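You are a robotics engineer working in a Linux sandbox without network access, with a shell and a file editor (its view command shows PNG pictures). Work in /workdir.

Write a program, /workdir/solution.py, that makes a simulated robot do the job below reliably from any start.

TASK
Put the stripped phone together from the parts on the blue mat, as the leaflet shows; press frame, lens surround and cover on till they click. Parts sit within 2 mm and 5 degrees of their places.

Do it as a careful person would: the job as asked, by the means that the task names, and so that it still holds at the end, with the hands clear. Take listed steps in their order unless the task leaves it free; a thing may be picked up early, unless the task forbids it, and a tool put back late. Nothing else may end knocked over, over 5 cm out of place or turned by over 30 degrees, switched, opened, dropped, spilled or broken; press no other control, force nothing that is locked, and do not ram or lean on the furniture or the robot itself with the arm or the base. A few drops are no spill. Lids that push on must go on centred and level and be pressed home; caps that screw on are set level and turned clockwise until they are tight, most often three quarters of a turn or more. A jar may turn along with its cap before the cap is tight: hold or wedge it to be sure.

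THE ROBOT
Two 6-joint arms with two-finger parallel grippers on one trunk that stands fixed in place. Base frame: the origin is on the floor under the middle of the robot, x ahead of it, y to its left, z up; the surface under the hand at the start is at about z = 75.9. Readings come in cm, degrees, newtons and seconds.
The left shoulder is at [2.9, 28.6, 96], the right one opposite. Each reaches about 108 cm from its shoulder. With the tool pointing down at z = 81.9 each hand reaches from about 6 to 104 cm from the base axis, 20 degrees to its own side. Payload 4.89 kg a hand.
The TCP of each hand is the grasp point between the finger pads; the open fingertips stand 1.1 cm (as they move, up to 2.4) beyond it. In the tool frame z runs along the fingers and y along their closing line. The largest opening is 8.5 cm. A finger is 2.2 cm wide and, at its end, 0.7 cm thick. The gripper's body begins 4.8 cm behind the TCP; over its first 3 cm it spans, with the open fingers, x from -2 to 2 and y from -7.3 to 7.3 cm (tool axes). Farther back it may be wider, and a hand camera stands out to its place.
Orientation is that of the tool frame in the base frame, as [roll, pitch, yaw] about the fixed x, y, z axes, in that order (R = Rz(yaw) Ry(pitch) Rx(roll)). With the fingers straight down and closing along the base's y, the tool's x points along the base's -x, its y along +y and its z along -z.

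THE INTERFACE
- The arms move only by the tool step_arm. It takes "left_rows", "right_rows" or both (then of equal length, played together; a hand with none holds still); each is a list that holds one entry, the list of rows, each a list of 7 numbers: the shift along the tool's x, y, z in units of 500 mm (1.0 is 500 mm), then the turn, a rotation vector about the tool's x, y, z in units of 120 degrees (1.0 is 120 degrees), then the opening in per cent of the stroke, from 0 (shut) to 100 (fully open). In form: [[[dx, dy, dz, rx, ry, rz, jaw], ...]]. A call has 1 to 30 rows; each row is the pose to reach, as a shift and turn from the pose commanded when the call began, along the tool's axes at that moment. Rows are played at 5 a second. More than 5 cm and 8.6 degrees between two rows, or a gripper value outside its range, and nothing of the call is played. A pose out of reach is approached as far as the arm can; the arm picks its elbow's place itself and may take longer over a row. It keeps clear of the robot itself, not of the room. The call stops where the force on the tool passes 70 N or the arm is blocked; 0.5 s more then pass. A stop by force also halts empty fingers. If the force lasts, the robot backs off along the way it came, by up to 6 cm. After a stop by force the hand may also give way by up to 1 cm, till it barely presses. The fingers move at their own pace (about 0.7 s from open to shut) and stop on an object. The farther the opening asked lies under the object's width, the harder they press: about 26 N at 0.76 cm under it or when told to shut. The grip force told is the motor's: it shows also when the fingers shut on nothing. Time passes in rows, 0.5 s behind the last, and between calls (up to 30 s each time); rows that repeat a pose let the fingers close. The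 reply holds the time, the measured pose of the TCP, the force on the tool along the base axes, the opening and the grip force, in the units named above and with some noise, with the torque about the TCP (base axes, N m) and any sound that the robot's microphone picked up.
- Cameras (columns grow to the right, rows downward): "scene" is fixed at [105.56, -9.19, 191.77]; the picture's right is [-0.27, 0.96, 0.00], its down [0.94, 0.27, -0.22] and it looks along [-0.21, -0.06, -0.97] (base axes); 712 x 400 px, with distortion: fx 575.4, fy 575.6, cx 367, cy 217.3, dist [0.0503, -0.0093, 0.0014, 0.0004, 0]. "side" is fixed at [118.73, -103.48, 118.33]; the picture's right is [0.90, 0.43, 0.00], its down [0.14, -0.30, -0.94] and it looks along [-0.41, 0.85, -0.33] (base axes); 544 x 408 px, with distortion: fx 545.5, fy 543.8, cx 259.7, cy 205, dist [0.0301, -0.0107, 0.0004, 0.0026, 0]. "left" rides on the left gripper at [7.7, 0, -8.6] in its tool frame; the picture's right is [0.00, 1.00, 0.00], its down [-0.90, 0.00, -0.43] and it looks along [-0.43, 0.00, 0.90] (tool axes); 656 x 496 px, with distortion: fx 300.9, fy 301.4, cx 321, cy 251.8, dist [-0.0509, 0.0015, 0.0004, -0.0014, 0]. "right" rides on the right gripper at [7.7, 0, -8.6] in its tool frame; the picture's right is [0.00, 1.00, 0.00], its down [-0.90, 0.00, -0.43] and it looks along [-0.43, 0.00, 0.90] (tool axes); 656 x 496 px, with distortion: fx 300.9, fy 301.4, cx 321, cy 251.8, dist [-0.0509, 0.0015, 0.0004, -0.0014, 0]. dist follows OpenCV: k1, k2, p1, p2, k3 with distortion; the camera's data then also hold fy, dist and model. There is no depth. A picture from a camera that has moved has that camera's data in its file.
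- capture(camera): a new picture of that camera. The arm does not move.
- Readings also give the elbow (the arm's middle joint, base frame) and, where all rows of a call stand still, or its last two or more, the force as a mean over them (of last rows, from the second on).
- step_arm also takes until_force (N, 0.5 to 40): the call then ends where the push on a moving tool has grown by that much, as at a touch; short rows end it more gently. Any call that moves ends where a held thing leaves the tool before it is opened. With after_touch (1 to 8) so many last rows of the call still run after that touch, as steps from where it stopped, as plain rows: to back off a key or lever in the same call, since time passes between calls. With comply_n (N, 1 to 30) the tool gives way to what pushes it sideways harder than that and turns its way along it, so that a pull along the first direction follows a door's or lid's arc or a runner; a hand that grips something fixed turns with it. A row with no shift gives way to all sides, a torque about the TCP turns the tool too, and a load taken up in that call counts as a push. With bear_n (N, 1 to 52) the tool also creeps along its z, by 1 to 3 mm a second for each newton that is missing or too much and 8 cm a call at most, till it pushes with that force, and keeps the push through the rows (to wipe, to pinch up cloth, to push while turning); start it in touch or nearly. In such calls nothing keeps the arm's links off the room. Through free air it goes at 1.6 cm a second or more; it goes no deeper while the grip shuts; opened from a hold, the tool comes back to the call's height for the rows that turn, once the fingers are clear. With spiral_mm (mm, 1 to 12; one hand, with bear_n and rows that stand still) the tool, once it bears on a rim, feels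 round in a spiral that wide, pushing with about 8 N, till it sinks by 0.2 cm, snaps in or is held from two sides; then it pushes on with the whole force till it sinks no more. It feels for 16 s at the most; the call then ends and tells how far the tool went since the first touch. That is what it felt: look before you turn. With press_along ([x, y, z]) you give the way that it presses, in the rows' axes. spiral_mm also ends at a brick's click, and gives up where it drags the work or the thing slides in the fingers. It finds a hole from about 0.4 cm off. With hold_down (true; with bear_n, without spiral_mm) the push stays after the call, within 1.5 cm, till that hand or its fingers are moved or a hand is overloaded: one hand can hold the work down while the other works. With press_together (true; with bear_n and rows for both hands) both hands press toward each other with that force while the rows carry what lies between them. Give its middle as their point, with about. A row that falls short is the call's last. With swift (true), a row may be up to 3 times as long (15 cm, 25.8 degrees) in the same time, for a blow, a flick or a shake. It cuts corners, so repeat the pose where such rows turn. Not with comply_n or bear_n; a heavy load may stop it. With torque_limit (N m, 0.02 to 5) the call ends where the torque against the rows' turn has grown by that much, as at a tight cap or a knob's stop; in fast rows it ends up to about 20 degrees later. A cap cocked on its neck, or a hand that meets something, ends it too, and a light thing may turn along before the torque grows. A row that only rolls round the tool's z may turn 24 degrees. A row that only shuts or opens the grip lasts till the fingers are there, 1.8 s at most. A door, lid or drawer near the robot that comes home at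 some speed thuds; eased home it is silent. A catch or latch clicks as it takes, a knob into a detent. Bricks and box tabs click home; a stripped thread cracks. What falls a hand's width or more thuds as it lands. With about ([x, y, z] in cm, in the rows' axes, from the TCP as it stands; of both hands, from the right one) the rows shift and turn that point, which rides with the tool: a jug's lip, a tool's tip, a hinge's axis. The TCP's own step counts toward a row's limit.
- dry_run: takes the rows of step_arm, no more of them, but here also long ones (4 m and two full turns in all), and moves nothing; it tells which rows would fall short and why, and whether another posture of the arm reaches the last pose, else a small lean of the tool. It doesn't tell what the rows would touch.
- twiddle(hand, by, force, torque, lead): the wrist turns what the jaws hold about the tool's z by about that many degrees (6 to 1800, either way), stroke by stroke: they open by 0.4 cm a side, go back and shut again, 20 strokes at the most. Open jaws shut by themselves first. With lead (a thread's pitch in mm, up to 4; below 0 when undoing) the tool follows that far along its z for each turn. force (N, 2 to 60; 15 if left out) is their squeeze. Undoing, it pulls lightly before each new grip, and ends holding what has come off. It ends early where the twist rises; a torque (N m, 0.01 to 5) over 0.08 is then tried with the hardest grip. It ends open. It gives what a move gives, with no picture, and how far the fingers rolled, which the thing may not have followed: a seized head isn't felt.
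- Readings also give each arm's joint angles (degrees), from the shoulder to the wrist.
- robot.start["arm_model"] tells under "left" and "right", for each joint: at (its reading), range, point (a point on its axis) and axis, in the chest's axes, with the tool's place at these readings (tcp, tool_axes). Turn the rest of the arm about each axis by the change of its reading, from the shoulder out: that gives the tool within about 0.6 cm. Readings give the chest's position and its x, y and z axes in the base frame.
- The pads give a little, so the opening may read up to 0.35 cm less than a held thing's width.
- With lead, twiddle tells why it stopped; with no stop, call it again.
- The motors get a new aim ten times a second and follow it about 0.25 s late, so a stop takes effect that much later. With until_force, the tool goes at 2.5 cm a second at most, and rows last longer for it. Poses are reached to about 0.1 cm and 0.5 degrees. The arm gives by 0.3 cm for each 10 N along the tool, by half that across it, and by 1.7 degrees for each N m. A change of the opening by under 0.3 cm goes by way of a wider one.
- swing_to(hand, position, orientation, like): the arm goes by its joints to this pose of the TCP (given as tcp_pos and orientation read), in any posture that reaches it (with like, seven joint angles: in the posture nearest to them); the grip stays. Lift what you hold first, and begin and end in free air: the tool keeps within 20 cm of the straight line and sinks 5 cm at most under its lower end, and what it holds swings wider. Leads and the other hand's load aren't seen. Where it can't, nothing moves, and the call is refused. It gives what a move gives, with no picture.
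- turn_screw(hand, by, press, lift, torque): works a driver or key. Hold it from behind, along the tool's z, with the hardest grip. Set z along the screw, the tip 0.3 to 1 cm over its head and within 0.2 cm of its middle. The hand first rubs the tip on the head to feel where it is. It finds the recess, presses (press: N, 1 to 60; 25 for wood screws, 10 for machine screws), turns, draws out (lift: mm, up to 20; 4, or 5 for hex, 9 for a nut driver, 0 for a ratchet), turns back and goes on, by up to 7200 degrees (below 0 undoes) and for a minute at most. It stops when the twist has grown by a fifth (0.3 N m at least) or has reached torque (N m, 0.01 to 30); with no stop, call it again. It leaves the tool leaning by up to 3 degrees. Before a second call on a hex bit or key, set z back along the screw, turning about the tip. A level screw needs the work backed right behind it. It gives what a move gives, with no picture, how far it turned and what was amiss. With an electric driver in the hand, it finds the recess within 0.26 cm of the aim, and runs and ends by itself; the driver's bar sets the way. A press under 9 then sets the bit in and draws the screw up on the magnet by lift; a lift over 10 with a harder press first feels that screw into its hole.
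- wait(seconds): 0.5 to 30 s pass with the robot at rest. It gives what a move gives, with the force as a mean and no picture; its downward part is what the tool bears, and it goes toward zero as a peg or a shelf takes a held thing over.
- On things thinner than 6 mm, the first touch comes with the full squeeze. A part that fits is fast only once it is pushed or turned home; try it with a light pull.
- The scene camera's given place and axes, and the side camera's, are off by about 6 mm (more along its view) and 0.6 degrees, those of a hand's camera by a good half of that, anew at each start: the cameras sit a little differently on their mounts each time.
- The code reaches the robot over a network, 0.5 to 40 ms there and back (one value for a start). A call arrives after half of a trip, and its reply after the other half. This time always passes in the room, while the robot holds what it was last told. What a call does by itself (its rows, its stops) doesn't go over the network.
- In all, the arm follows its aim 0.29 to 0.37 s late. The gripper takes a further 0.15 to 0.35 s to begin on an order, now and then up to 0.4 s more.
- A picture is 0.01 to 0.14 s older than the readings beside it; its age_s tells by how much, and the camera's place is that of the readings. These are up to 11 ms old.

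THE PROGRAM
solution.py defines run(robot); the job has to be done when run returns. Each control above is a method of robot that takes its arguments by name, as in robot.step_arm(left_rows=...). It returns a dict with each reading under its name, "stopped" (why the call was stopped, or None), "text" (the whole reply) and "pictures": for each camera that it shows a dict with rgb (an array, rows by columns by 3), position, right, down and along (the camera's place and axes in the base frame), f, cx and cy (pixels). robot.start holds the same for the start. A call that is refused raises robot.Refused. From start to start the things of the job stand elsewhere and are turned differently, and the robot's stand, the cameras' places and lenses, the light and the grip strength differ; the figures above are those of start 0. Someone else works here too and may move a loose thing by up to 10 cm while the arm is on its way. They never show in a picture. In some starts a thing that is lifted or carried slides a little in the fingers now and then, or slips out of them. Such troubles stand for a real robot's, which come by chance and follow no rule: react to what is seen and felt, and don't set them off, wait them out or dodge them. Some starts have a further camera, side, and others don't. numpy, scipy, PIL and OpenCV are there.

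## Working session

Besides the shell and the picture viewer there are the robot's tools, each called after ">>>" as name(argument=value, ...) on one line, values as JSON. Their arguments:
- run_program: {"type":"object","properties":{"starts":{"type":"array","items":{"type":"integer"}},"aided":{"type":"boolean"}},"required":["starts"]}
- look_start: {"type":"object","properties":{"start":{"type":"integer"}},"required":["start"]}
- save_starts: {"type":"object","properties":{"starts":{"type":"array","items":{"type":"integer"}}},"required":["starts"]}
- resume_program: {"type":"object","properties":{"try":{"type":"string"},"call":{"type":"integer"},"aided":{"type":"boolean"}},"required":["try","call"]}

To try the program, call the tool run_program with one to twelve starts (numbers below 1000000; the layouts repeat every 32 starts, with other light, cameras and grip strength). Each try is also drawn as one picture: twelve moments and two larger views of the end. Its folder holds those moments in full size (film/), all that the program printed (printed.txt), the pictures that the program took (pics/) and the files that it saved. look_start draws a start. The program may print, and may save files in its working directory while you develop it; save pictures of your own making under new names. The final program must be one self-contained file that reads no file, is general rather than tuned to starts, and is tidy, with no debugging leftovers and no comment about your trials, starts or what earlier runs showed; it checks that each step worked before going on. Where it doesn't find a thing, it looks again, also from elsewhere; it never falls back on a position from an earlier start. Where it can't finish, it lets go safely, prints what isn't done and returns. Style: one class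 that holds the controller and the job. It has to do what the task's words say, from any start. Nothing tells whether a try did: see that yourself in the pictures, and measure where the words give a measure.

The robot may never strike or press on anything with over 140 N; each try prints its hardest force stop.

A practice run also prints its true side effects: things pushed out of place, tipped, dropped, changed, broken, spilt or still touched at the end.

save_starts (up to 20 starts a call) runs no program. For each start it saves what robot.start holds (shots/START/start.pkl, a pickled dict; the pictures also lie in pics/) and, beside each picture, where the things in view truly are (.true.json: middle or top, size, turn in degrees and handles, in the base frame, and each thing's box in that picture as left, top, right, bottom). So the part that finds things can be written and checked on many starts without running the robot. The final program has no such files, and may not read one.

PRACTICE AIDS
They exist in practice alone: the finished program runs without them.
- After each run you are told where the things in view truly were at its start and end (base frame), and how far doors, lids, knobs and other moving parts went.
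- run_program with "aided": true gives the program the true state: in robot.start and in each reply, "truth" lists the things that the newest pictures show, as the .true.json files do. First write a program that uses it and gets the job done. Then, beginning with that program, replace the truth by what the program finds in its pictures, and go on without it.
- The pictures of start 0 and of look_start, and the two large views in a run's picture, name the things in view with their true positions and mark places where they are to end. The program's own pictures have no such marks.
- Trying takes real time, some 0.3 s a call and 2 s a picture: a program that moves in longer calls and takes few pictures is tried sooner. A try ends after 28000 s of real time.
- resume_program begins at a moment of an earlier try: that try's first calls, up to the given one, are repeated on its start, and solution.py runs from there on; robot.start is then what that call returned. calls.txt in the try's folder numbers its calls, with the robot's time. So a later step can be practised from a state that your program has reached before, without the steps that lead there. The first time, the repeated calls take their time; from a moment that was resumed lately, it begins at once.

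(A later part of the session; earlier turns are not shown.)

>>> run_program(starts=[115,116,117,118,119,120,121,122,123,124,125,126])

```text
start 115: the program ran to its end; ended at 636 s after 388 calls; force stops 0; side effects: none; picture: runs/041_start115/film.png
truly, at the start (base frame, cm): logic board middle [80.6, 6.0, 77.5], turned -90.0 degrees; large camera middle [81.3, -1.8, 77.5], turned -90.0 degrees; small camera middle [81.3, -6.8, 77.5], turned -90.0 degrees; socket board middle [75.3, -1.8, 77.5], turned -90.0 degrees; phone loudspeaker middle [75.3, -7.3, 77.5], turned -90.0 degrees; vibration motor middle [68.3, -7.3, 77.5], turned -90.0 degrees; phone battery middle [70.3, 6.5, 77.5], turned -90.0 degrees; inner frame middle [72.8, 31.8, 77.6], turned -90.0 degrees; lens surround middle [68.3, -1.8, 77.5], turned -90.0 degrees; teal phone cover middle [74.6, 43.3, 77.4], turned -90.0 degrees; phone rebuild leaflet middle [65.8, -35.7, 89.2], turned -103.0 degrees; phone chassis middle [72.8, 19.0, 78.2], turned -90.0 degrees; blue repair mat middle [72.8, 19.0, 77.1], turned -90.0 degrees; electric glue remover middle [88.3, -17.2, 77.2], turned -38.0 degrees
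truly, at the end (base frame, cm): logic board middle [78.6, 18.9, 78.3], turned -90.0 degrees; large camera middle [79.4, 20.9, 78.4], turned -90.0 degrees; socket board middle [66.3, 18.5, 78.3], turned -90.0 degrees; phone loudspeaker middle [66.3, 21.2, 78.3], turned -90.0 degrees; vibration motor middle [66.8, 16.3, 78.3], turned -90.0 degrees; phone battery middle [72.0, 18.9, 78.3], turned -90.0 degrees; inner frame middle [72.8, 18.9, 78.4], turned -90.0 degrees; lens surround middle [78.6, 20.9, 78.8], turned -90.0 degrees; teal phone cover middle [72.8, 18.9, 78.8], turned -90.0 degrees; phone chassis middle [72.8, 18.9, 78.2], turned -90.0 degrees; blue repair mat middle [72.8, 19.0, 77.1], turned -90.0 degrees; phone rebuild leaflet middle [65.8, -35.7, 89.2], turned -103.0 degrees; screw tray middle [92.5, 35.0, 76.6], turned -86.0 degrees; solder reel middle [97.2, 25.0, 77.1], turned -90.0 degrees; electric glue remover middle [88.3, -17.2, 77.2], turned -38.0 degrees; jar lid middle [92.0, 52.5, 82.1], turned -90.0 degrees
truly, parts that move: glue remover switch slides from 0 (shut) to 6 (open) mm: 0 at the start, 0 to 0 on the way, 0 at the end; screwdriver swivel turns from 0 (shut) to 360 (open) degrees: 0 at the start, 0 to 0 on the way, 0 at the end; glue remover rod turns from 0 (shut) to 360 (open) degrees: 0 at the start, 0 to 0 on the way, 0 at the end
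The phone is put together.

start 116: the program ran to its end; ended at 927 s after 537 calls; force stops 0; side effects: none; picture: runs/041_start116/film.png
truly, at the start (base frame, cm): logic board middle [90.6, -4.0, 77.5], turned -90.0 degrees; large camera middle [91.3, -11.8, 77.5], turned -90.0 degrees; small camera middle [91.3, -16.8, 77.5], turned -90.0 degrees; socket board middle [85.3, -11.8, 77.5], turned -90.0 degrees; phone loudspeaker middle [85.3, -17.3, 77.5], turned -90.0 degrees; vibration motor middle [78.3, -17.3, 77.5], turned -90.0 degrees; phone battery middle [80.3, -3.5, 77.5], turned -90.0 degrees; inner frame middle [82.8, 21.8, 77.6], turned -90.0 degrees; lens surround middle [78.3, -11.8, 77.5], turned -90.0 degrees; teal phone cover middle [84.6, 33.3, 77.4], turned -90.0 degrees; phone chassis middle [82.8, 9.0, 78.2], turned -90.0 degrees; phone rebuild leaflet middle [77.0, -51.8, 89.2], turned -98.0 degrees; blue repair mat middle [82.8, 9.0, 77.1], turned -90.0 degrees
truly, at the end (base frame, cm): logic board middle [88.5, 9.0, 78.3], turned -90.0 degrees; large camera middle [89.4, 11.0, 78.4], turned -90.0 degrees; small camera middle [87.6, 11.0, 78.4], turned -90.0 degrees; socket board middle [76.2, 8.5, 78.3], turned -90.0 degrees; phone loudspeaker middle [76.2, 11.3, 78.3], turned -90.0 degrees; vibration motor middle [76.8, 6.3, 78.3], turned -91.0 degrees; phone battery middle [82.0, 9.0, 78.3], turned -90.0 degrees; inner frame middle [82.8, 9.0, 78.4], turned -90.0 degrees; lens surround middle [88.6, 11.0, 78.8], turned -89.0 degrees; teal phone cover middle [82.8, 9.0, 78.8], turned -90.0 degrees; phone chassis middle [82.8, 9.0, 78.2], turned -90.0 degrees; blue repair mat middle [82.8, 9.0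, 77.1], turned -90.0 degrees; phone rebuild leaflet middle [77.0, -51.8, 89.2], turned -98.0 degrees; screw tray middle [102.5, 25.0, 76.6], turned -86.0 degrees; solder reel middle [107.2, 15.0, 77.1], turned -90.0 degrees; jar lid middle [102.0, 42.5, 82.1], turned -90.0 degrees
truly, parts that move: glue remover switch slides from 0 (shut) to 6 (open) mm: 0 at the start, 0 to 0 on the way, 0 at the end; screwdriver swivel turns from 0 (shut) to 360 (open) degrees: 0 at the start, 0 to 0 on the way, 0 at the end; glue remover rod turns from 0 (shut) to 360 (open) degrees: 0 at the start, 0 to 0 on the way, 0 at the end
The phone is put together.

start 117: the program ran to its end; ended at 733 s after 443 calls; force stops 0; side effects: none; picture: runs/041_start117/film.png
truly, at the start (base frame, cm): logic board middle [85.6, 6.0, 77.5], turned -90.0 degrees; large camera middle [86.3, -1.8, 77.5], turned -90.0 degrees; small camera middle [86.3, -6.8, 77.5], turned -90.0 degrees; socket board middle [80.3, -1.8, 77.5], turned -90.0 degrees; phone loudspeaker middle [80.3, -7.3, 77.5], turned -90.0 degrees; vibration motor middle [73.3, -7.3, 77.5], turned -90.0 degrees; phone battery middle [75.3, 6.5, 77.5], turned -90.0 degrees; inner frame middle [77.8, 31.8, 77.6], turned -90.0 degrees; lens surround middle [73.3, -1.8, 77.5], turned -90.0 degrees; teal phone cover middle [79.6, 43.3, 77.4], turned -90.0 degrees; phone rebuild leaflet middle [69.8, -37.1, 89.2], turned -105.0 degrees; electric glue remover middle [93.3, -17.2, 77.2], turned -38.0 degrees; opened phone middle [96.1, -30.2, 76.6], turned -9.0 degrees; charging plug middle [94.6, -39.9, 76.7], turned -9.0 degrees; glue remover rod middle [99.4, -21.9, 77.3], turned to 0.0 degrees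 (shut 0.0, open 360.0); red silicone mat top [103.8, -32.5, 76.2], turned -90.0 degrees
truly, at the end (base frame, cm): logic board middle [83.5, 19.0, 78.3], turned -90.0 degrees; large camera middle [84.3, 20.9, 78.4], turned -90.0 degrees; socket board middle [71.2, 18.6, 78.3], turned -90.0 degrees; phone loudspeaker middle [71.1, 21.3, 78.3], turned -90.0 degrees; vibration motor middle [71.7, 16.3, 78.3], turned -90.0 degrees; phone battery middle [76.9, 19.0, 78.3], turned -90.0 degrees; inner frame middle [77.7, 19.0, 78.4], turned -90.0 degrees; lens surround middle [83.5, 21.0, 78.8], turned -90.0 degrees; teal phone cover middle [77.7, 19.0, 78.8], turned -90.0 degrees; phone rebuild leaflet middle [69.8, -37.1, 89.2], turned -105.0 degrees; phone chassis middle [77.7, 19.0, 78.2], turned -90.0 degrees; blue repair mat middle [77.8, 19.0, 77.1], turned -90.0 degrees; electric glue remover middle [93.3, -17.2, 77.2], turned -38.0 degrees; opened phone middle [96.1, -30.2, 76.6], turned -9.0 degrees; glue remover rod middle [99.4, -21.9, 77.3], turned to 0.0 degrees (shut 0.0, open 360.0); red silicone mat top [103.8, -32.5, 76.2], turned -90.0 degrees
truly, parts that move: glue remover rod turns from 0 (shut) to 360 (open) degrees: 0 at the start, 0 to 0 on the way, 0 at the end; glue remover switch slides from 0 (shut) to 6 (open) mm: 0 at the start, 0 to 0 on the way, 0 at the end; screwdriver swivel turns from 0 (shut) to 360 (open) degrees: 0 at the start, 0 to 0 on the way, 0 at the end
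The phone is put together.

start 118: the program ran to its end; ended at 940 s after 556 calls; force stops 0; side effects: none; picture: runs/041_start118/film.png
truly, at the start (base frame, cm): logic board middle [90.6, -4.0, 77.5], turned -90.0 degrees; large camera middle [91.3, -11.8, 77.5], turned -90.0 degrees; small camera middle [91.3, -16.8, 77.5], turned -90.0 degrees; socket board middle [85.3, -11.8, 77.5], turned -90.0 degrees; phone loudspeaker middle [85.3, -17.3, 77.5], turned -90.0 degrees; vibration motor middle [78.3, -17.3, 77.5], turned -90.0 degrees; phone battery middle [80.3, -3.5, 77.5], turned -90.0 degrees; inner frame middle [82.8, 21.8, 77.6], turned -90.0 degrees; lens surround middle [78.3, -11.8, 77.5], turned -90.0 degrees; teal phone cover middle [84.6, 33.3, 77.4], turned -90.0 degrees; phone rebuild leaflet middle [74.6, -48.8, 89.2], turned -105.0 degrees
truly, at the end (base frame, cm): logic board middle [88.5, 9.0, 78.3], turned -90.0 degrees; large camera middle [89.4, 11.0, 78.4], turned -90.0 degrees; small camera middle [87.6, 11.0, 78.4], turned -89.0 degrees; socket board middle [76.2, 8.6, 78.3], turned -90.0 degrees; phone loudspeaker middle [76.2, 11.3, 78.3], turned -90.0 degrees; vibration motor middle [76.7, 6.3, 78.3], turned -90.0 degrees; phone battery middle [81.9, 9.0, 78.3], turned -90.0 degrees; inner frame middle [82.8, 9.0, 78.4], turned -90.0 degrees; lens surround middle [88.5, 11.0, 78.8], turned -90.0 degrees; teal phone cover middle [82.8, 9.0, 78.8], turned -90.0 degrees; phone chassis middle [82.8, 9.0, 78.2], turned -90.0 degrees; blue repair mat middle [82.8, 9.0, 77.1], turned -90.0 degrees; phone rebuild leaflet middle [74.6, -48.8, 89.2], turned -105.0 degrees; screw tray middle [102.5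, 25.0, 76.6], turned -86.0 degrees; solder reel middle [107.2, 15.0, 77.1], turned -90.0 degrees; jar lid middle [102.0, 42.5, 82.1], turned -90.0 degrees
truly, parts that move: glue remover switch slides from 0 (shut) to 6 (open) mm: 0 at the start, 0 to 0 on the way, 0 at the end; screwdriver swivel turns from 0 (shut) to 360 (open) degrees: 0 at the start, 0 to 0 on the way, 0 at the end; glue remover rod turns from 0 (shut) to 360 (open) degrees: 0 at the start, 0 to 0 on the way, 0 at the end
The phone is put together.

start 119: the program ran to its end; ended at 772 s after 446 calls; force stops 0; side effects: none; picture: runs/041_start119/film.png
truly, at the start (base frame, cm): logic board middle [85.6, 6.0, 77.5], turned -90.0 degrees; large camera middle [86.3, -1.8, 77.5], turned -90.0 degrees; small camera middle [86.3, -6.8, 77.5], turned -90.0 degrees; socket board middle [80.3, -1.8, 77.5], turned -90.0 degrees; phone loudspeaker middle [80.3, -7.3, 77.5], turned -90.0 degrees; vibration motor middle [73.3, -7.3, 77.5], turned -90.0 degrees; phone battery middle [75.3, 6.5, 77.5], turned -90.0 degrees; inner frame middle [77.8, 31.8, 77.6], turned -90.0 degrees; lens surround middle [73.3, -1.8, 77.5], turned -90.0 degrees; teal phone cover middle [79.6, 43.3, 77.4], turned -90.0 degrees; phone rebuild leaflet middle [69.8, -36.5, 89.2], turned -103.0 degrees; phone chassis middle [77.8, 19.0, 78.2], turned -90.0 degrees; blue repair mat middle [77.8, 19.0, 77.1], turned -90.0 degrees
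truly, at the end (base frame, cm): logic board middle [83.6, 18.9, 78.3], turned -90.0 degrees; large camera middle [84.4, 20.9, 78.4], turned -91.0 degrees; small camera middle [82.7, 20.9, 78.4], turned -90.0 degrees; socket board middle [71.2, 18.5, 78.3], turned -90.0 degrees; phone loudspeaker middle [71.2, 21.2, 78.3], turned -89.0 degrees; vibration motor middle [71.8, 16.2, 78.3], turned -90.0 degrees; phone battery middle [77.0, 18.9, 78.3], turned -90.0 degrees; inner frame middle [77.8, 18.9, 78.4], turned -90.0 degrees; lens surround middle [83.6, 20.9, 78.8], turned -90.0 degrees; teal phone cover middle [77.8, 18.9, 78.8], turned -90.0 degrees; phone chassis middle [77.8, 18.9, 78.2], turned -90.0 degrees; blue repair mat middle [77.8, 19.0, 77.1], turned -90.0 degrees; phone rebuild leaflet middle [69.8, -36.5, 89.2], turned -103.0 degrees; screw tray middle [97.5, 35.0, 76.6], turned -86.0 degrees; solder reel middle [102.2, 25.0, 77.1], turned -90.0 degrees; jar lid middle [97.0, 52.5, 82.1], turned -90.0 degrees
truly, parts that move: glue remover switch slides from 0 (shut) to 6 (open) mm: 0 at the start, 0 to 0 on the way, 0 at the end; screwdriver swivel turns from 0 (shut) to 360 (open) degrees: 0 at the start, 0 to 0 on the way, 0 at the end; glue remover rod turns from 0 (shut) to 360 (open) degrees: 0 at the start, 0 to 0 on the way, 0 at the end
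The phone is put together.

start 120: the program ran to its end; ended at 690 s after 428 calls; force stops 0; side effects: none; picture: runs/041_start120/film.png
truly, at the start (base frame, cm): logic board middle [85.6, 11.0, 77.5], turned -90.0 degrees; large camera middle [86.3, 3.2, 77.5], turned -90.0 degrees; small camera middle [86.3, -1.8, 77.5], turned -90.0 degrees; socket board middle [80.3, 3.2, 77.5], turned -90.0 degrees; phone loudspeaker middle [80.3, -2.3, 77.5], turned -90.0 degrees; vibration motor middle [73.3, -2.3, 77.5], turned -90.0 degrees; phone battery middle [75.3, 11.5, 77.5], turned -90.0 degrees; inner frame middle [77.8, 36.8, 77.6], turned -90.0 degrees; lens surround middle [73.3, 3.2, 77.5], turned -90.0 degrees; teal phone cover middle [79.6, 48.3, 77.4], turned -90.0 degrees; phone rebuild leaflet middle [71.2, -31.7, 89.2], turned -103.0 degrees; phone chassis middle [77.8, 24.0, 78.2], turned -90.0 degrees; blue repair mat middle [77.8, 24.0, 77.1], turned -90.0 degrees; jar lid middle [97.0, 57.5, 82.1], turned -90.0 degrees; electric glue remover middle [93.3, -12.2, 77.2], turned -38.0 degrees
truly, at the end (base frame, cm): logic board middle [83.6, 23.9, 78.3], turned -90.0 degrees; large camera middle [84.5, 25.9, 78.4], turned -91.0 degrees; small camera middle [82.7, 25.9, 78.4], turned -90.0 degrees; socket board middle [71.2, 23.6, 78.3], turned -90.0 degrees; phone loudspeaker middle [71.3, 26.3, 78.3], turned -90.0 degrees; vibration motor middle [71.8, 21.3, 78.3], turned -91.0 degrees; phone battery middle [77.0, 24.0, 78.3], turned -90.0 degrees; inner frame middle [77.8, 24.0, 78.4], turned -90.0 degrees; lens surround middle [83.6, 26.0, 78.8], turned -90.0 degrees; teal phone cover middle [77.8, 24.0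, 78.8], turned -90.0 degrees; phone chassis middle [77.8, 24.0, 78.2], turned -90.0 degrees; blue repair mat middle [77.8, 24.0, 77.1], turned -90.0 degrees; phone rebuild leaflet middle [71.2, -31.7, 89.2], turned -103.0 degrees; screw tray middle [97.5, 40.0, 76.6], turned -86.0 degrees; solder reel middle [102.2, 30.0, 77.1], turned -90.0 degrees; jar lid middle [97.0, 57.5, 82.1], turned -90.0 degrees
truly, parts that move: glue remover switch slides from 0 (shut) to 6 (open) mm: 0 at the start, 0 to 0 on the way, 0 at the end; screwdriver swivel turns from 0 (shut) to 360 (open) degrees: 0 at the start, 0 to 0 on the way, 0 at the end; glue remover rod turns from 0 (shut) to 360 (open) degrees: 0 at the start, 0 to 0 on the way, 0 at the end
The phone is put together.

start 121: the program ran to its end; ended at 989 s after 550 calls; force stops 0; side effects: none; picture: runs/041_start121/film.png
truly, at the start (base frame, cm): logic board middle [90.6, -9.0, 77.5], turned -90.0 degrees; large camera middle [91.3, -16.8, 77.5], turned -90.0 degrees; small camera middle [91.3, -21.8, 77.5], turned -90.0 degrees; socket board middle [85.3, -16.8, 77.5], turned -90.0 degrees; phone loudspeaker middle [85.3, -22.3, 77.5], turned -90.0 degrees; vibration motor middle [78.3, -22.3, 77.5], turned -90.0 degrees; phone battery middle [80.3, -8.5, 77.5], turned -90.0 degrees; inner frame middle [82.8, 16.8, 77.6], turned -90.0 degrees; lens surround middle [78.3, -16.8, 77.5], turned -90.0 degrees; teal phone cover middle [84.6, 28.3, 77.4], turned -90.0 degrees; phone rebuild leaflet middle [75.8, -52.2, 89.2], turned -100.0 degrees; phone chassis middle [82.8, 4.0, 78.2], turned -90.0 degrees; blue repair mat middle [82.8, 4.0, 77.1], turned -90.0 degrees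; jar lid middle [102.0, 37.5, 82.1], turned -90.0 degrees; glue remover switch middle [97.8, -31.7, 78.7], slid to 0.0 (shut 0.0, open 0.6)
truly, at the end (base frame, cm): logic board middle [88.5, 4.0, 78.3], turned -90.0 degrees; large camera middle [89.4, 6.1, 78.4], turned -90.0 degrees; socket board middle [76.2, 3.6, 78.3], turned -90.0 degrees; phone loudspeaker middle [76.2, 6.3, 78.3], turned -90.0 degrees; phone battery middle [81.9, 4.0, 78.3], turned -90.0 degrees; inner frame middle [82.8, 4.0, 78.4], turned -90.0 degrees; lens surround middle [88.5, 6.0, 78.8], turned -90.0 degrees; teal phone cover middle [82.8, 4.0, 78.8], turned -90.0 degrees; phone chassis middle [82.8, 4.0, 78.2], turned -90.0 degrees; phone rebuild leaflet middle [75.8, -52.2, 89.2], turned -100.0 degrees; blue repair mat middle [82.8, 4.0, 77.1], turned -90.0 degrees; screw tray middle [102.5, 20.0, 76.6], turned -86.0 degrees; solder reel middle [107.2, 10.0, 77.1], turned -90.0 degrees; jar lid middle [102.0, 37.5, 82.1], turned -90.0 degrees
truly, parts that move: glue remover switch slides from 0 (shut) to 6 (open) mm: 0 at the start, 0 to 0 on the way, 0 at the end; screwdriver swivel turns from 0 (shut) to 360 (open) degrees: 0 at the start, 0 to 0 on the way, 0 at the end; glue remover rod turns from 0 (shut) to 360 (open) degrees: 0 at the start, 0 to 0 on the way, 0 at the end
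The phone is put together.

start 122: the program ran to its end; ended at 636 s after 381 calls; force stops 0; side effects: none; picture: runs/041_start122/film.png
truly, at the start (base frame, cm): logic board middle [85.6, 6.0, 77.5], turned -90.0 degrees; large camera middle [86.3, -1.8, 77.5], turned -90.0 degrees; small camera middle [86.3, -6.8, 77.5], turned -90.0 degrees; socket board middle [80.3, -1.8, 77.5], turned -90.0 degrees; phone loudspeaker middle [80.3, -7.3, 77.5], turned -90.0 degrees; vibration motor middle [73.3, -7.3, 77.5], turned -90.0 degrees; phone battery middle [75.3, 6.5, 77.5], turned -90.0 degrees; inner frame middle [77.8, 31.8, 77.6], turned -90.0 degrees; lens surround middle [73.3, -1.8, 77.5], turned -90.0 degrees; teal phone cover middle [79.6, 43.3, 77.4], turned -90.0 degrees; phone rebuild leaflet middle [68.9, -40.7, 89.2], turned -104.0 degrees; phone chassis middle [77.8, 19.0, 78.2], turned -90.0 degrees; blue repair mat middle [77.8, 19.0, 77.1], turned -90.0 degrees
truly, at the end (base frame, cm): logic board middle [83.6, 18.9, 78.3], turned -90.0 degrees; large camera middle [84.5, 20.9, 78.4], turned -90.0 degrees; small camera middle [82.7, 20.9, 78.4], turned -91.0 degrees; socket board middle [71.3, 18.5, 78.3], turned -90.0 degrees; phone loudspeaker middle [71.2, 21.3, 78.3], turned -90.0 degrees; vibration motor middle [71.8, 16.2, 78.3], turned -92.0 degrees; phone battery middle [77.0, 18.9, 78.3], turned -90.0 degrees; inner frame middle [77.8, 18.9, 78.4], turned -90.0 degrees; lens surround middle [83.6, 20.9, 78.8], turned -90.0 degrees; teal phone cover middle [77.8, 18.9, 78.8], turned -90.0 degrees; phone chassis middle [77.8, 18.9, 78.2], turned -90.0 degrees; blue repair mat middle [77.8, 19.0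, 77.1], turned -90.0 degrees; phone rebuild leaflet middle [68.9, -40.7, 89.2], turned -104.0 degrees; screw tray middle [97.5, 35.0, 76.6], turned -86.0 degrees; solder reel middle [102.2, 25.0, 77.1], turned -90.0 degrees; jar lid middle [97.0, 52.5, 82.1], turned -90.0 degrees
truly, parts that move: glue remover switch slides from 0 (shut) to 6 (open) mm: 0 at the start, 0 to 0 on the way, 0 at the end; screwdriver swivel turns from 0 (shut) to 360 (open) degrees: 0 at the start, 0 to 0 on the way, 0 at the end; glue remover rod turns from 0 (shut) to 360 (open) degrees: 0 at the start, 0 to 0 on the way, 0 at the end
The phone is put together.

start 123: the program ran to its end; ended at 565 s after 355 calls; force stops 0; side effects: none; picture: runs/041_start123/film.png
truly, at the start (base frame, cm): logic board middle [80.6, 11.0, 77.5], turned -90.0 degrees; large camera middle [81.3, 3.2, 77.5], turned -90.0 degrees; small camera middle [81.3, -1.8, 77.5], turned -90.0 degrees; socket board middle [75.3, 3.2, 77.5], turned -90.0 degrees; phone loudspeaker middle [75.3, -2.3, 77.5], turned -90.0 degrees; vibration motor middle [68.3, -2.3, 77.5], turned -90.0 degrees; phone battery middle [70.3, 11.5, 77.5], turned -90.0 degrees; inner frame middle [72.8, 36.8, 77.6], turned -90.0 degrees; lens surround middle [68.3, 3.2, 77.5], turned -90.0 degrees; teal phone cover middle [74.6, 48.3, 77.4], turned -90.0 degrees; phone rebuild leaflet middle [66.5, -32.0, 89.2], turned -104.0 degrees; phone chassis middle [72.8, 24.0, 78.2], turned -90.0 degrees; blue repair mat middle [72.8, 24.0, 77.1], turned -90.0 degrees; electric glue remover middle [88.3, -12.2, 77.2], turned -38.0 degrees
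truly, at the end (base frame, cm): logic board middle [78.6, 24.0, 78.3], turned -90.0 degrees; large camera middle [79.5, 26.0, 78.4], turned -90.0 degrees; small camera middle [77.7, 26.0, 78.4], turned -90.0 degrees; socket board middle [66.3, 23.6, 78.3], turned -90.0 degrees; phone loudspeaker middle [66.3, 26.3, 78.3], turned -91.0 degrees; vibration motor middle [66.8, 21.3, 78.3], turned -90.0 degrees; phone battery middle [72.0, 24.0, 78.3], turned -90.0 degrees; inner frame middle [72.8, 24.0, 78.4], turned -90.0 degrees; lens surround middle [78.6, 26.0, 78.8], turned -90.0 degrees; teal phone cover middle [72.8, 24.0, 78.8], turned -90.0 degrees; phone chassis middle [72.8, 24.0, 78.2], turned -90.0 degrees; blue repair mat middle [72.8, 24.0, 77.1], turned -90.0 degrees; phone rebuild leaflet middle [66.5, -32.0, 89.2], turned -104.0 degrees; screw tray middle [92.5, 40.0, 76.6], turned -86.0 degrees; solder reel middle [97.2, 30.0, 77.1], turned -90.0 degrees; jar lid middle [92.0, 57.5, 82.1], turned -90.0 degrees
truly, parts that move: glue remover switch slides from 0 (shut) to 6 (open) mm: 0 at the start, 0 to 0 on the way, 0 at the end; screwdriver swivel turns from 0 (shut) to 360 (open) degrees: 0 at the start, 0 to 0 on the way, 0 at the end; glue remover rod turns from 0 (shut) to 360 (open) degrees: 0 at the start, 0 to 0 on the way, 0 at the end
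The phone is put together.

start 124: the program ran to its end; ended at 860 s after 508 calls; force stops 0; side effects: none; picture: runs/041_start124/film.png
truly, at the start (base frame, cm): logic board middle [90.6, 1.0, 77.5], turned -90.0 degrees; large camera middle [91.3, -6.8, 77.5], turned -90.0 degrees; small camera middle [91.3, -11.8, 77.5], turned -90.0 degrees; socket board middle [85.3, -6.8, 77.5], turned -90.0 degrees; phone loudspeaker middle [85.3, -12.3, 77.5], turned -90.0 degrees; vibration motor middle [78.3, -12.3, 77.5], turned -90.0 degrees; phone battery middle [80.3, 1.5, 77.5], turned -90.0 degrees; inner frame middle [82.8, 26.8, 77.6], turned -90.0 degrees; lens surround middle [78.3, -6.8, 77.5], turned -90.0 degrees; teal phone cover middle [84.6, 38.3, 77.4], turned -90.0 degrees; phone rebuild leaflet middle [74.6, -43.3, 89.2], turned -103.0 degrees; phone chassis middle [82.8, 14.0, 78.2], turned -90.0 degrees; blue repair mat middle [82.8, 14.0, 77.1], turned -90.0 degrees
truly, at the end (base frame, cm): logic board middle [88.6, 13.9, 78.3], turned -90.0 degrees; large camera middle [89.4, 15.9, 78.4], turned -90.0 degrees; small camera middle [87.7, 15.9, 78.4], turned -90.0 degrees; socket board middle [76.2, 13.5, 78.3], turned -90.0 degrees; phone loudspeaker middle [76.2, 16.3, 78.3], turned -90.0 degrees; vibration motor middle [76.8, 11.2, 78.3], turned -89.0 degrees; phone battery middle [81.9, 13.9, 78.3], turned -90.0 degrees; inner frame middle [82.8, 13.9, 78.4], turned -90.0 degrees; lens surround middle [88.6, 15.9, 78.8], turned -90.0 degrees; teal phone cover middle [82.8, 13.9, 78.8], turned -90.0 degrees; phone chassis middle [82.8, 13.9, 78.2], turned -90.0 degrees; blue repair mat middle [82.8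, 14.0, 77.1], turned -90.0 degrees; phone rebuild leaflet middle [74.6, -43.3, 89.2], turned -103.0 degrees; screw tray middle [102.5, 30.0, 76.6], turned -86.0 degrees; solder reel middle [107.2, 20.0, 77.1], turned -90.0 degrees; jar lid middle [102.0, 47.5, 82.1], turned -90.0 degrees
truly, parts that move: glue remover switch slides from 0 (shut) to 6 (open) mm: 0 at the start, 0 to 0 on the way, 0 at the end; screwdriver swivel turns from 0 (shut) to 360 (open) degrees: 0 at the start, 0 to 0 on the way, 0 at the end; glue remover rod turns from 0 (shut) to 360 (open) degrees: 0 at the start, 0 to 0 on the way, 0 at the end
The phone is put together.

start 125: the program ran to its end; ended at 798 s after 492 calls; force stops 0; side effects: none; picture: runs/041_start125/film.png
truly, at the start (base frame, cm): logic board middle [85.6, -4.0, 77.5], turned -90.0 degrees; large camera middle [86.3, -11.8, 77.5], turned -90.0 degrees; small camera middle [86.3, -16.8, 77.5], turned -90.0 degrees; socket board middle [80.3, -11.8, 77.5], turned -90.0 degrees; phone loudspeaker middle [80.3, -17.3, 77.5], turned -90.0 degrees; vibration motor middle [73.3, -17.3, 77.5], turned -90.0 degrees; phone battery middle [75.3, -3.5, 77.5], turned -90.0 degrees; inner frame middle [77.8, 21.8, 77.6], turned -90.0 degrees; lens surround middle [73.3, -11.8, 77.5], turned -90.0 degrees; teal phone cover middle [79.6, 33.3, 77.4], turned -90.0 degrees; phone rebuild leaflet middle [71.5, -47.0, 89.2], turned -104.0 degrees; phone chassis middle [77.8, 9.0, 78.2], turned -90.0 degrees; blue repair mat middle [77.8, 9.0, 77.1], turned -90.0 degrees
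truly, at the end (base frame, cm): logic board middle [83.6, 8.9, 78.3], turned -90.0 degrees; large camera middle [84.5, 10.9, 78.4], turned -90.0 degrees; small camera middle [82.7, 10.9, 78.4], turned -90.0 degrees; socket board middle [71.2, 8.5, 78.3], turned -90.0 degrees; phone loudspeaker middle [71.2, 11.3, 78.3], turned -90.0 degrees; vibration motor middle [71.7, 6.3, 78.3], turned -90.0 degrees; phone battery middle [77.0, 8.9, 78.3], turned -90.0 degrees; inner frame middle [77.8, 8.9, 78.4], turned -90.0 degrees; lens surround middle [83.6, 10.9, 78.8], turned -90.0 degrees; teal phone cover middle [77.8, 8.9, 78.8], turned -90.0 degrees; phone chassis middle [77.8, 8.9, 78.2], turned -90.0 degrees; blue repair mat middle [77.8, 9.0, 77.1], turned -90.0 degrees; phone rebuild leaflet middle [71.5, -47.0, 89.2], turned -104.0 degrees; screw tray middle [97.5, 25.0, 76.6], turned -86.0 degrees; solder reel middle [102.2, 15.0, 77.1], turned -90.0 degrees; jar lid middle [97.0, 42.5, 82.1], turned -90.0 degrees
truly, parts that move: glue remover switch slides from 0 (shut) to 6 (open) mm: 0 at the start, 0 to 0 on the way, 0 at the end; screwdriver swivel turns from 0 (shut) to 360 (open) degrees: 0 at the start, 0 to 0 on the way, 0 at the end; glue remover rod turns from 0 (shut) to 360 (open) degrees: 0 at the start, 0 to 0 on the way, 0 at the end
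The phone is put together.

start 126: the program ran to its end; ended at 888 s after 514 calls; force stops 0; side effects: none; picture: runs/041_start126/film.png
truly, at the start (base frame, cm): logic board middle [90.6, 1.0, 77.5], turned -90.0 degrees; large camera middle [91.3, -6.8, 77.5], turned -90.0 degrees; small camera middle [91.3, -11.8, 77.5], turned -90.0 degrees; socket board middle [85.3, -6.8, 77.5], turned -90.0 degrees; phone loudspeaker middle [85.3, -12.3, 77.5], turned -90.0 degrees; vibration motor middle [78.3, -12.3, 77.5], turned -90.0 degrees; phone battery middle [80.3, 1.5, 77.5], turned -90.0 degrees; inner frame middle [82.8, 26.8, 77.6], turned -90.0 degrees; lens surround middle [78.3, -6.8, 77.5], turned -90.0 degrees; teal phone cover middle [84.6, 38.3, 77.4], turned -90.0 degrees; phone rebuild leaflet middle [75.3, -41.0, 89.2], turned -105.0 degrees; phone chassis middle [82.8, 14.0, 78.2], turned -90.0 degrees; blue repair mat middle [82.8, 14.0, 77.1], turned -90.0 degrees
truly, at the end (base frame, cm): logic board middle [88.5, 14.0, 78.3], turned -90.0 degrees; large camera middle [89.4, 16.0, 78.4], turned -90.0 degrees; small camera middle [87.7, 15.9, 78.4], turned -90.0 degrees; socket board middle [76.2, 13.6, 78.3], turned -90.0 degrees; phone loudspeaker middle [76.2, 16.3, 78.3], turned -90.0 degrees; vibration motor middle [76.7, 11.2, 78.3], turned -89.0 degrees; phone battery middle [81.9, 13.9, 78.3], turned -90.0 degrees; inner frame middle [82.8, 13.9, 78.4], turned -90.0 degrees; lens surround middle [88.6, 15.9, 78.8], turned -89.0 degrees; teal phone cover middle [82.8, 13.9, 78.8], turned -90.0 degrees; phone chassis middle [82.8, 13.9, 78.2], turned -90.0 degrees; blue repair mat middle [82.8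, 14.0, 77.1], turned -90.0 degrees; phone rebuild leaflet middle [75.3, -41.0, 89.2], turned -105.0 degrees; screw tray middle [102.5, 30.0, 76.6], turned -86.0 degrees; solder reel middle [107.2, 20.0, 77.1], turned -90.0 degrees; jar lid middle [102.0, 47.5, 82.1], turned -90.0 degrees
truly, parts that move: glue remover switch slides from 0 (shut) to 6 (open) mm: 0 at the start, 0 to 0 on the way, 0 at the end; screwdriver swivel turns from 0 (shut) to 360 (open) degrees: 0 at the start, 0 to 0 on the way, 0 at the end; glue remover rod turns from 0 (shut) to 360 (open) degrees: 0 at the start, 0 to 0 on the way, 0 at the end
The phone is put together.
```

```bash
cd /workdir && python3 /tmp/inner.py 041
```

```text
Traceback (most recent call last):
  File "/tmp/inner.py", line 18, in <module>
    im=cv2.imread(L[pick][0][:-5]+'.png')
                  ~^^^^^^
TypeError: list indices must be integers or slices, not NoneType
```

View /tmp/inner.png

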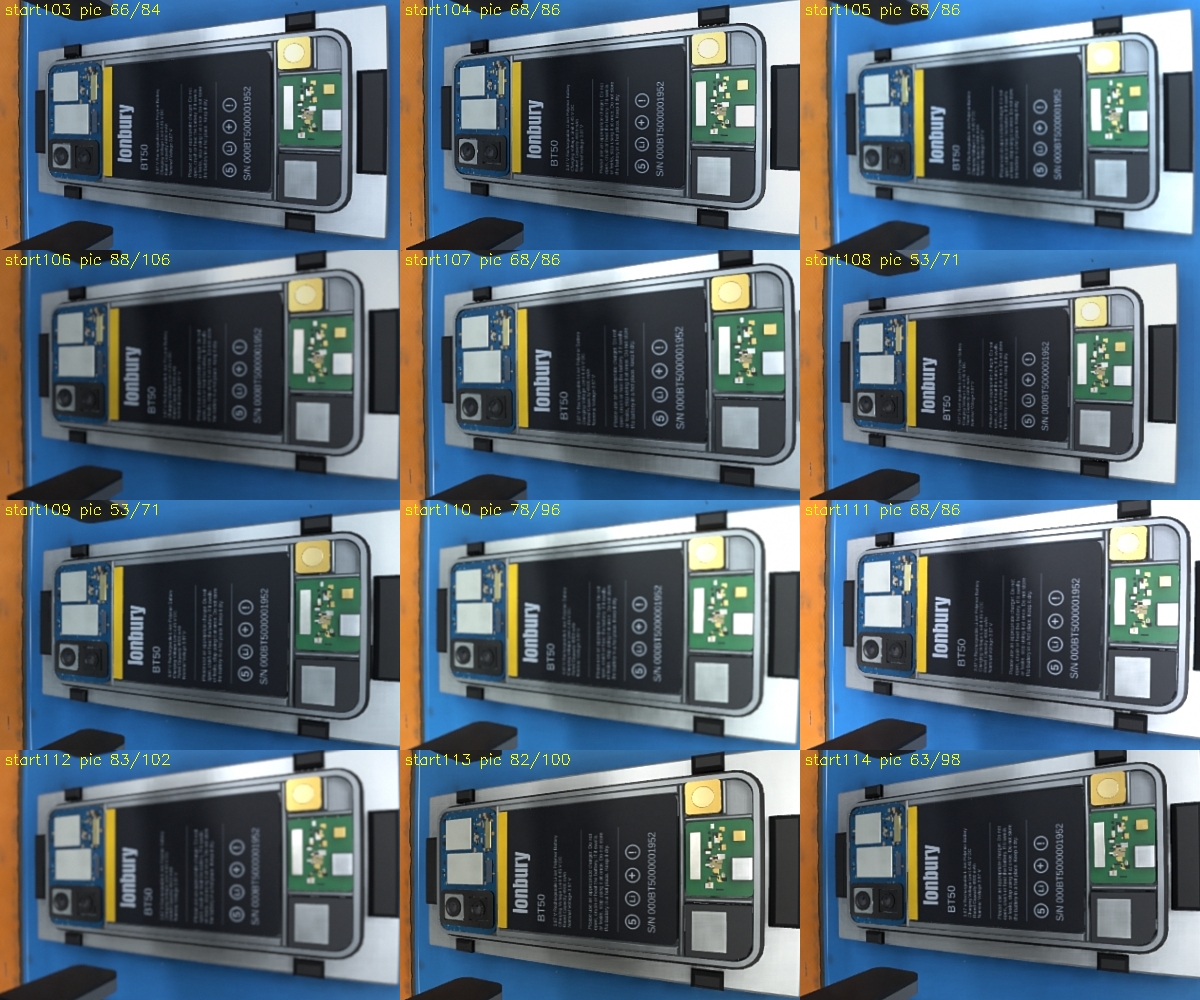

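```bash
cd /workdir && cat /tmp/inner.py; for d in runs/041_*; do echo -n "$d $(ls $d/pics/*_left.png | wc -l); "; done
```

```text
import sys,glob,json,numpy as np,cv2
sys.path.insert(0,'/workdir/dev')
from job import *
P=PhoneRebuild
mount=P.shift(7.68,0,-8.58)@P.turn(y=-25.47)@P.turn(z=90)
tiles=[]
for d in sorted(glob.glob(f'/workdir/runs/{sys.argv[1]}_start*'),key=lambda s:int(s.split('start')[-1])):
    L=[]
    for f in sorted(glob.glob(d+'/pics/*_left.json')):
        j=json.load(open(f)); c=P.shift(*j['position']); c[:3,:3]=np.column_stack([j[a] for a in('right','down','along')])
        L.append((f,(c@np.linalg.inv(mount))[:3,3]))
    # measure(COVER) is the last picture at 1.5 ahead of the middle; measure(FRAME) is 0.62 lower at the same x,y
    pos=np.array([p for _,p in L])
    pick=None
    for i in range(len(L)-1,0,-1):
        m=[k for k in range(i) if np.hypot(*(pos[k]-pos[i])[:2])<0.5 and 0.3<pos[i][2]-pos[k][2]<0.95 and abs(pos[k][2]-82.9)<0.4]
        if m: pick=m[-1]; break
    im=cv2.imread(L[pick][0][:-5]+'.png')
    im=cv2.rotate(im[20:420,200:450],cv2.ROTATE_90_CLOCKWISE)
    cv2.putText(im,d.split('_')[-1]+f' pic {pick}/{len(L)}',(4,14),0,0.5,(0,255,255),1)
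    tiles.append(im)
while len(tiles)%3: tiles.append(tiles[0]*0)
cv2.imwrite('/tmp/inner.png',np.vstack([np.hstack(tiles[i:i+3]) for i in range(0,len(tiles),3)]))
runs/041_start115 71; runs/041_start116 101; runs/041_start117 76; runs/041_start118 101; runs/041_start119 80; runs/041_start120 71; runs/041_start121 106; runs/041_start122 76; runs/041_start123 71; runs/041_start124 96; runs/041_start125 86; runs/041_start126 97; 
```

```bash
cd /workdir && sed -i 's/^    im=cv2.imread(L\[pick\]/    if pick is None: pick=len(L)-18\n    im=cv2.imread(L[pick]/' /tmp/inner.py && python3 /tmp/inner.py 041 && cp /tmp/inner.png /tmp/inner041.png && echo ok
```

```text
ok
```

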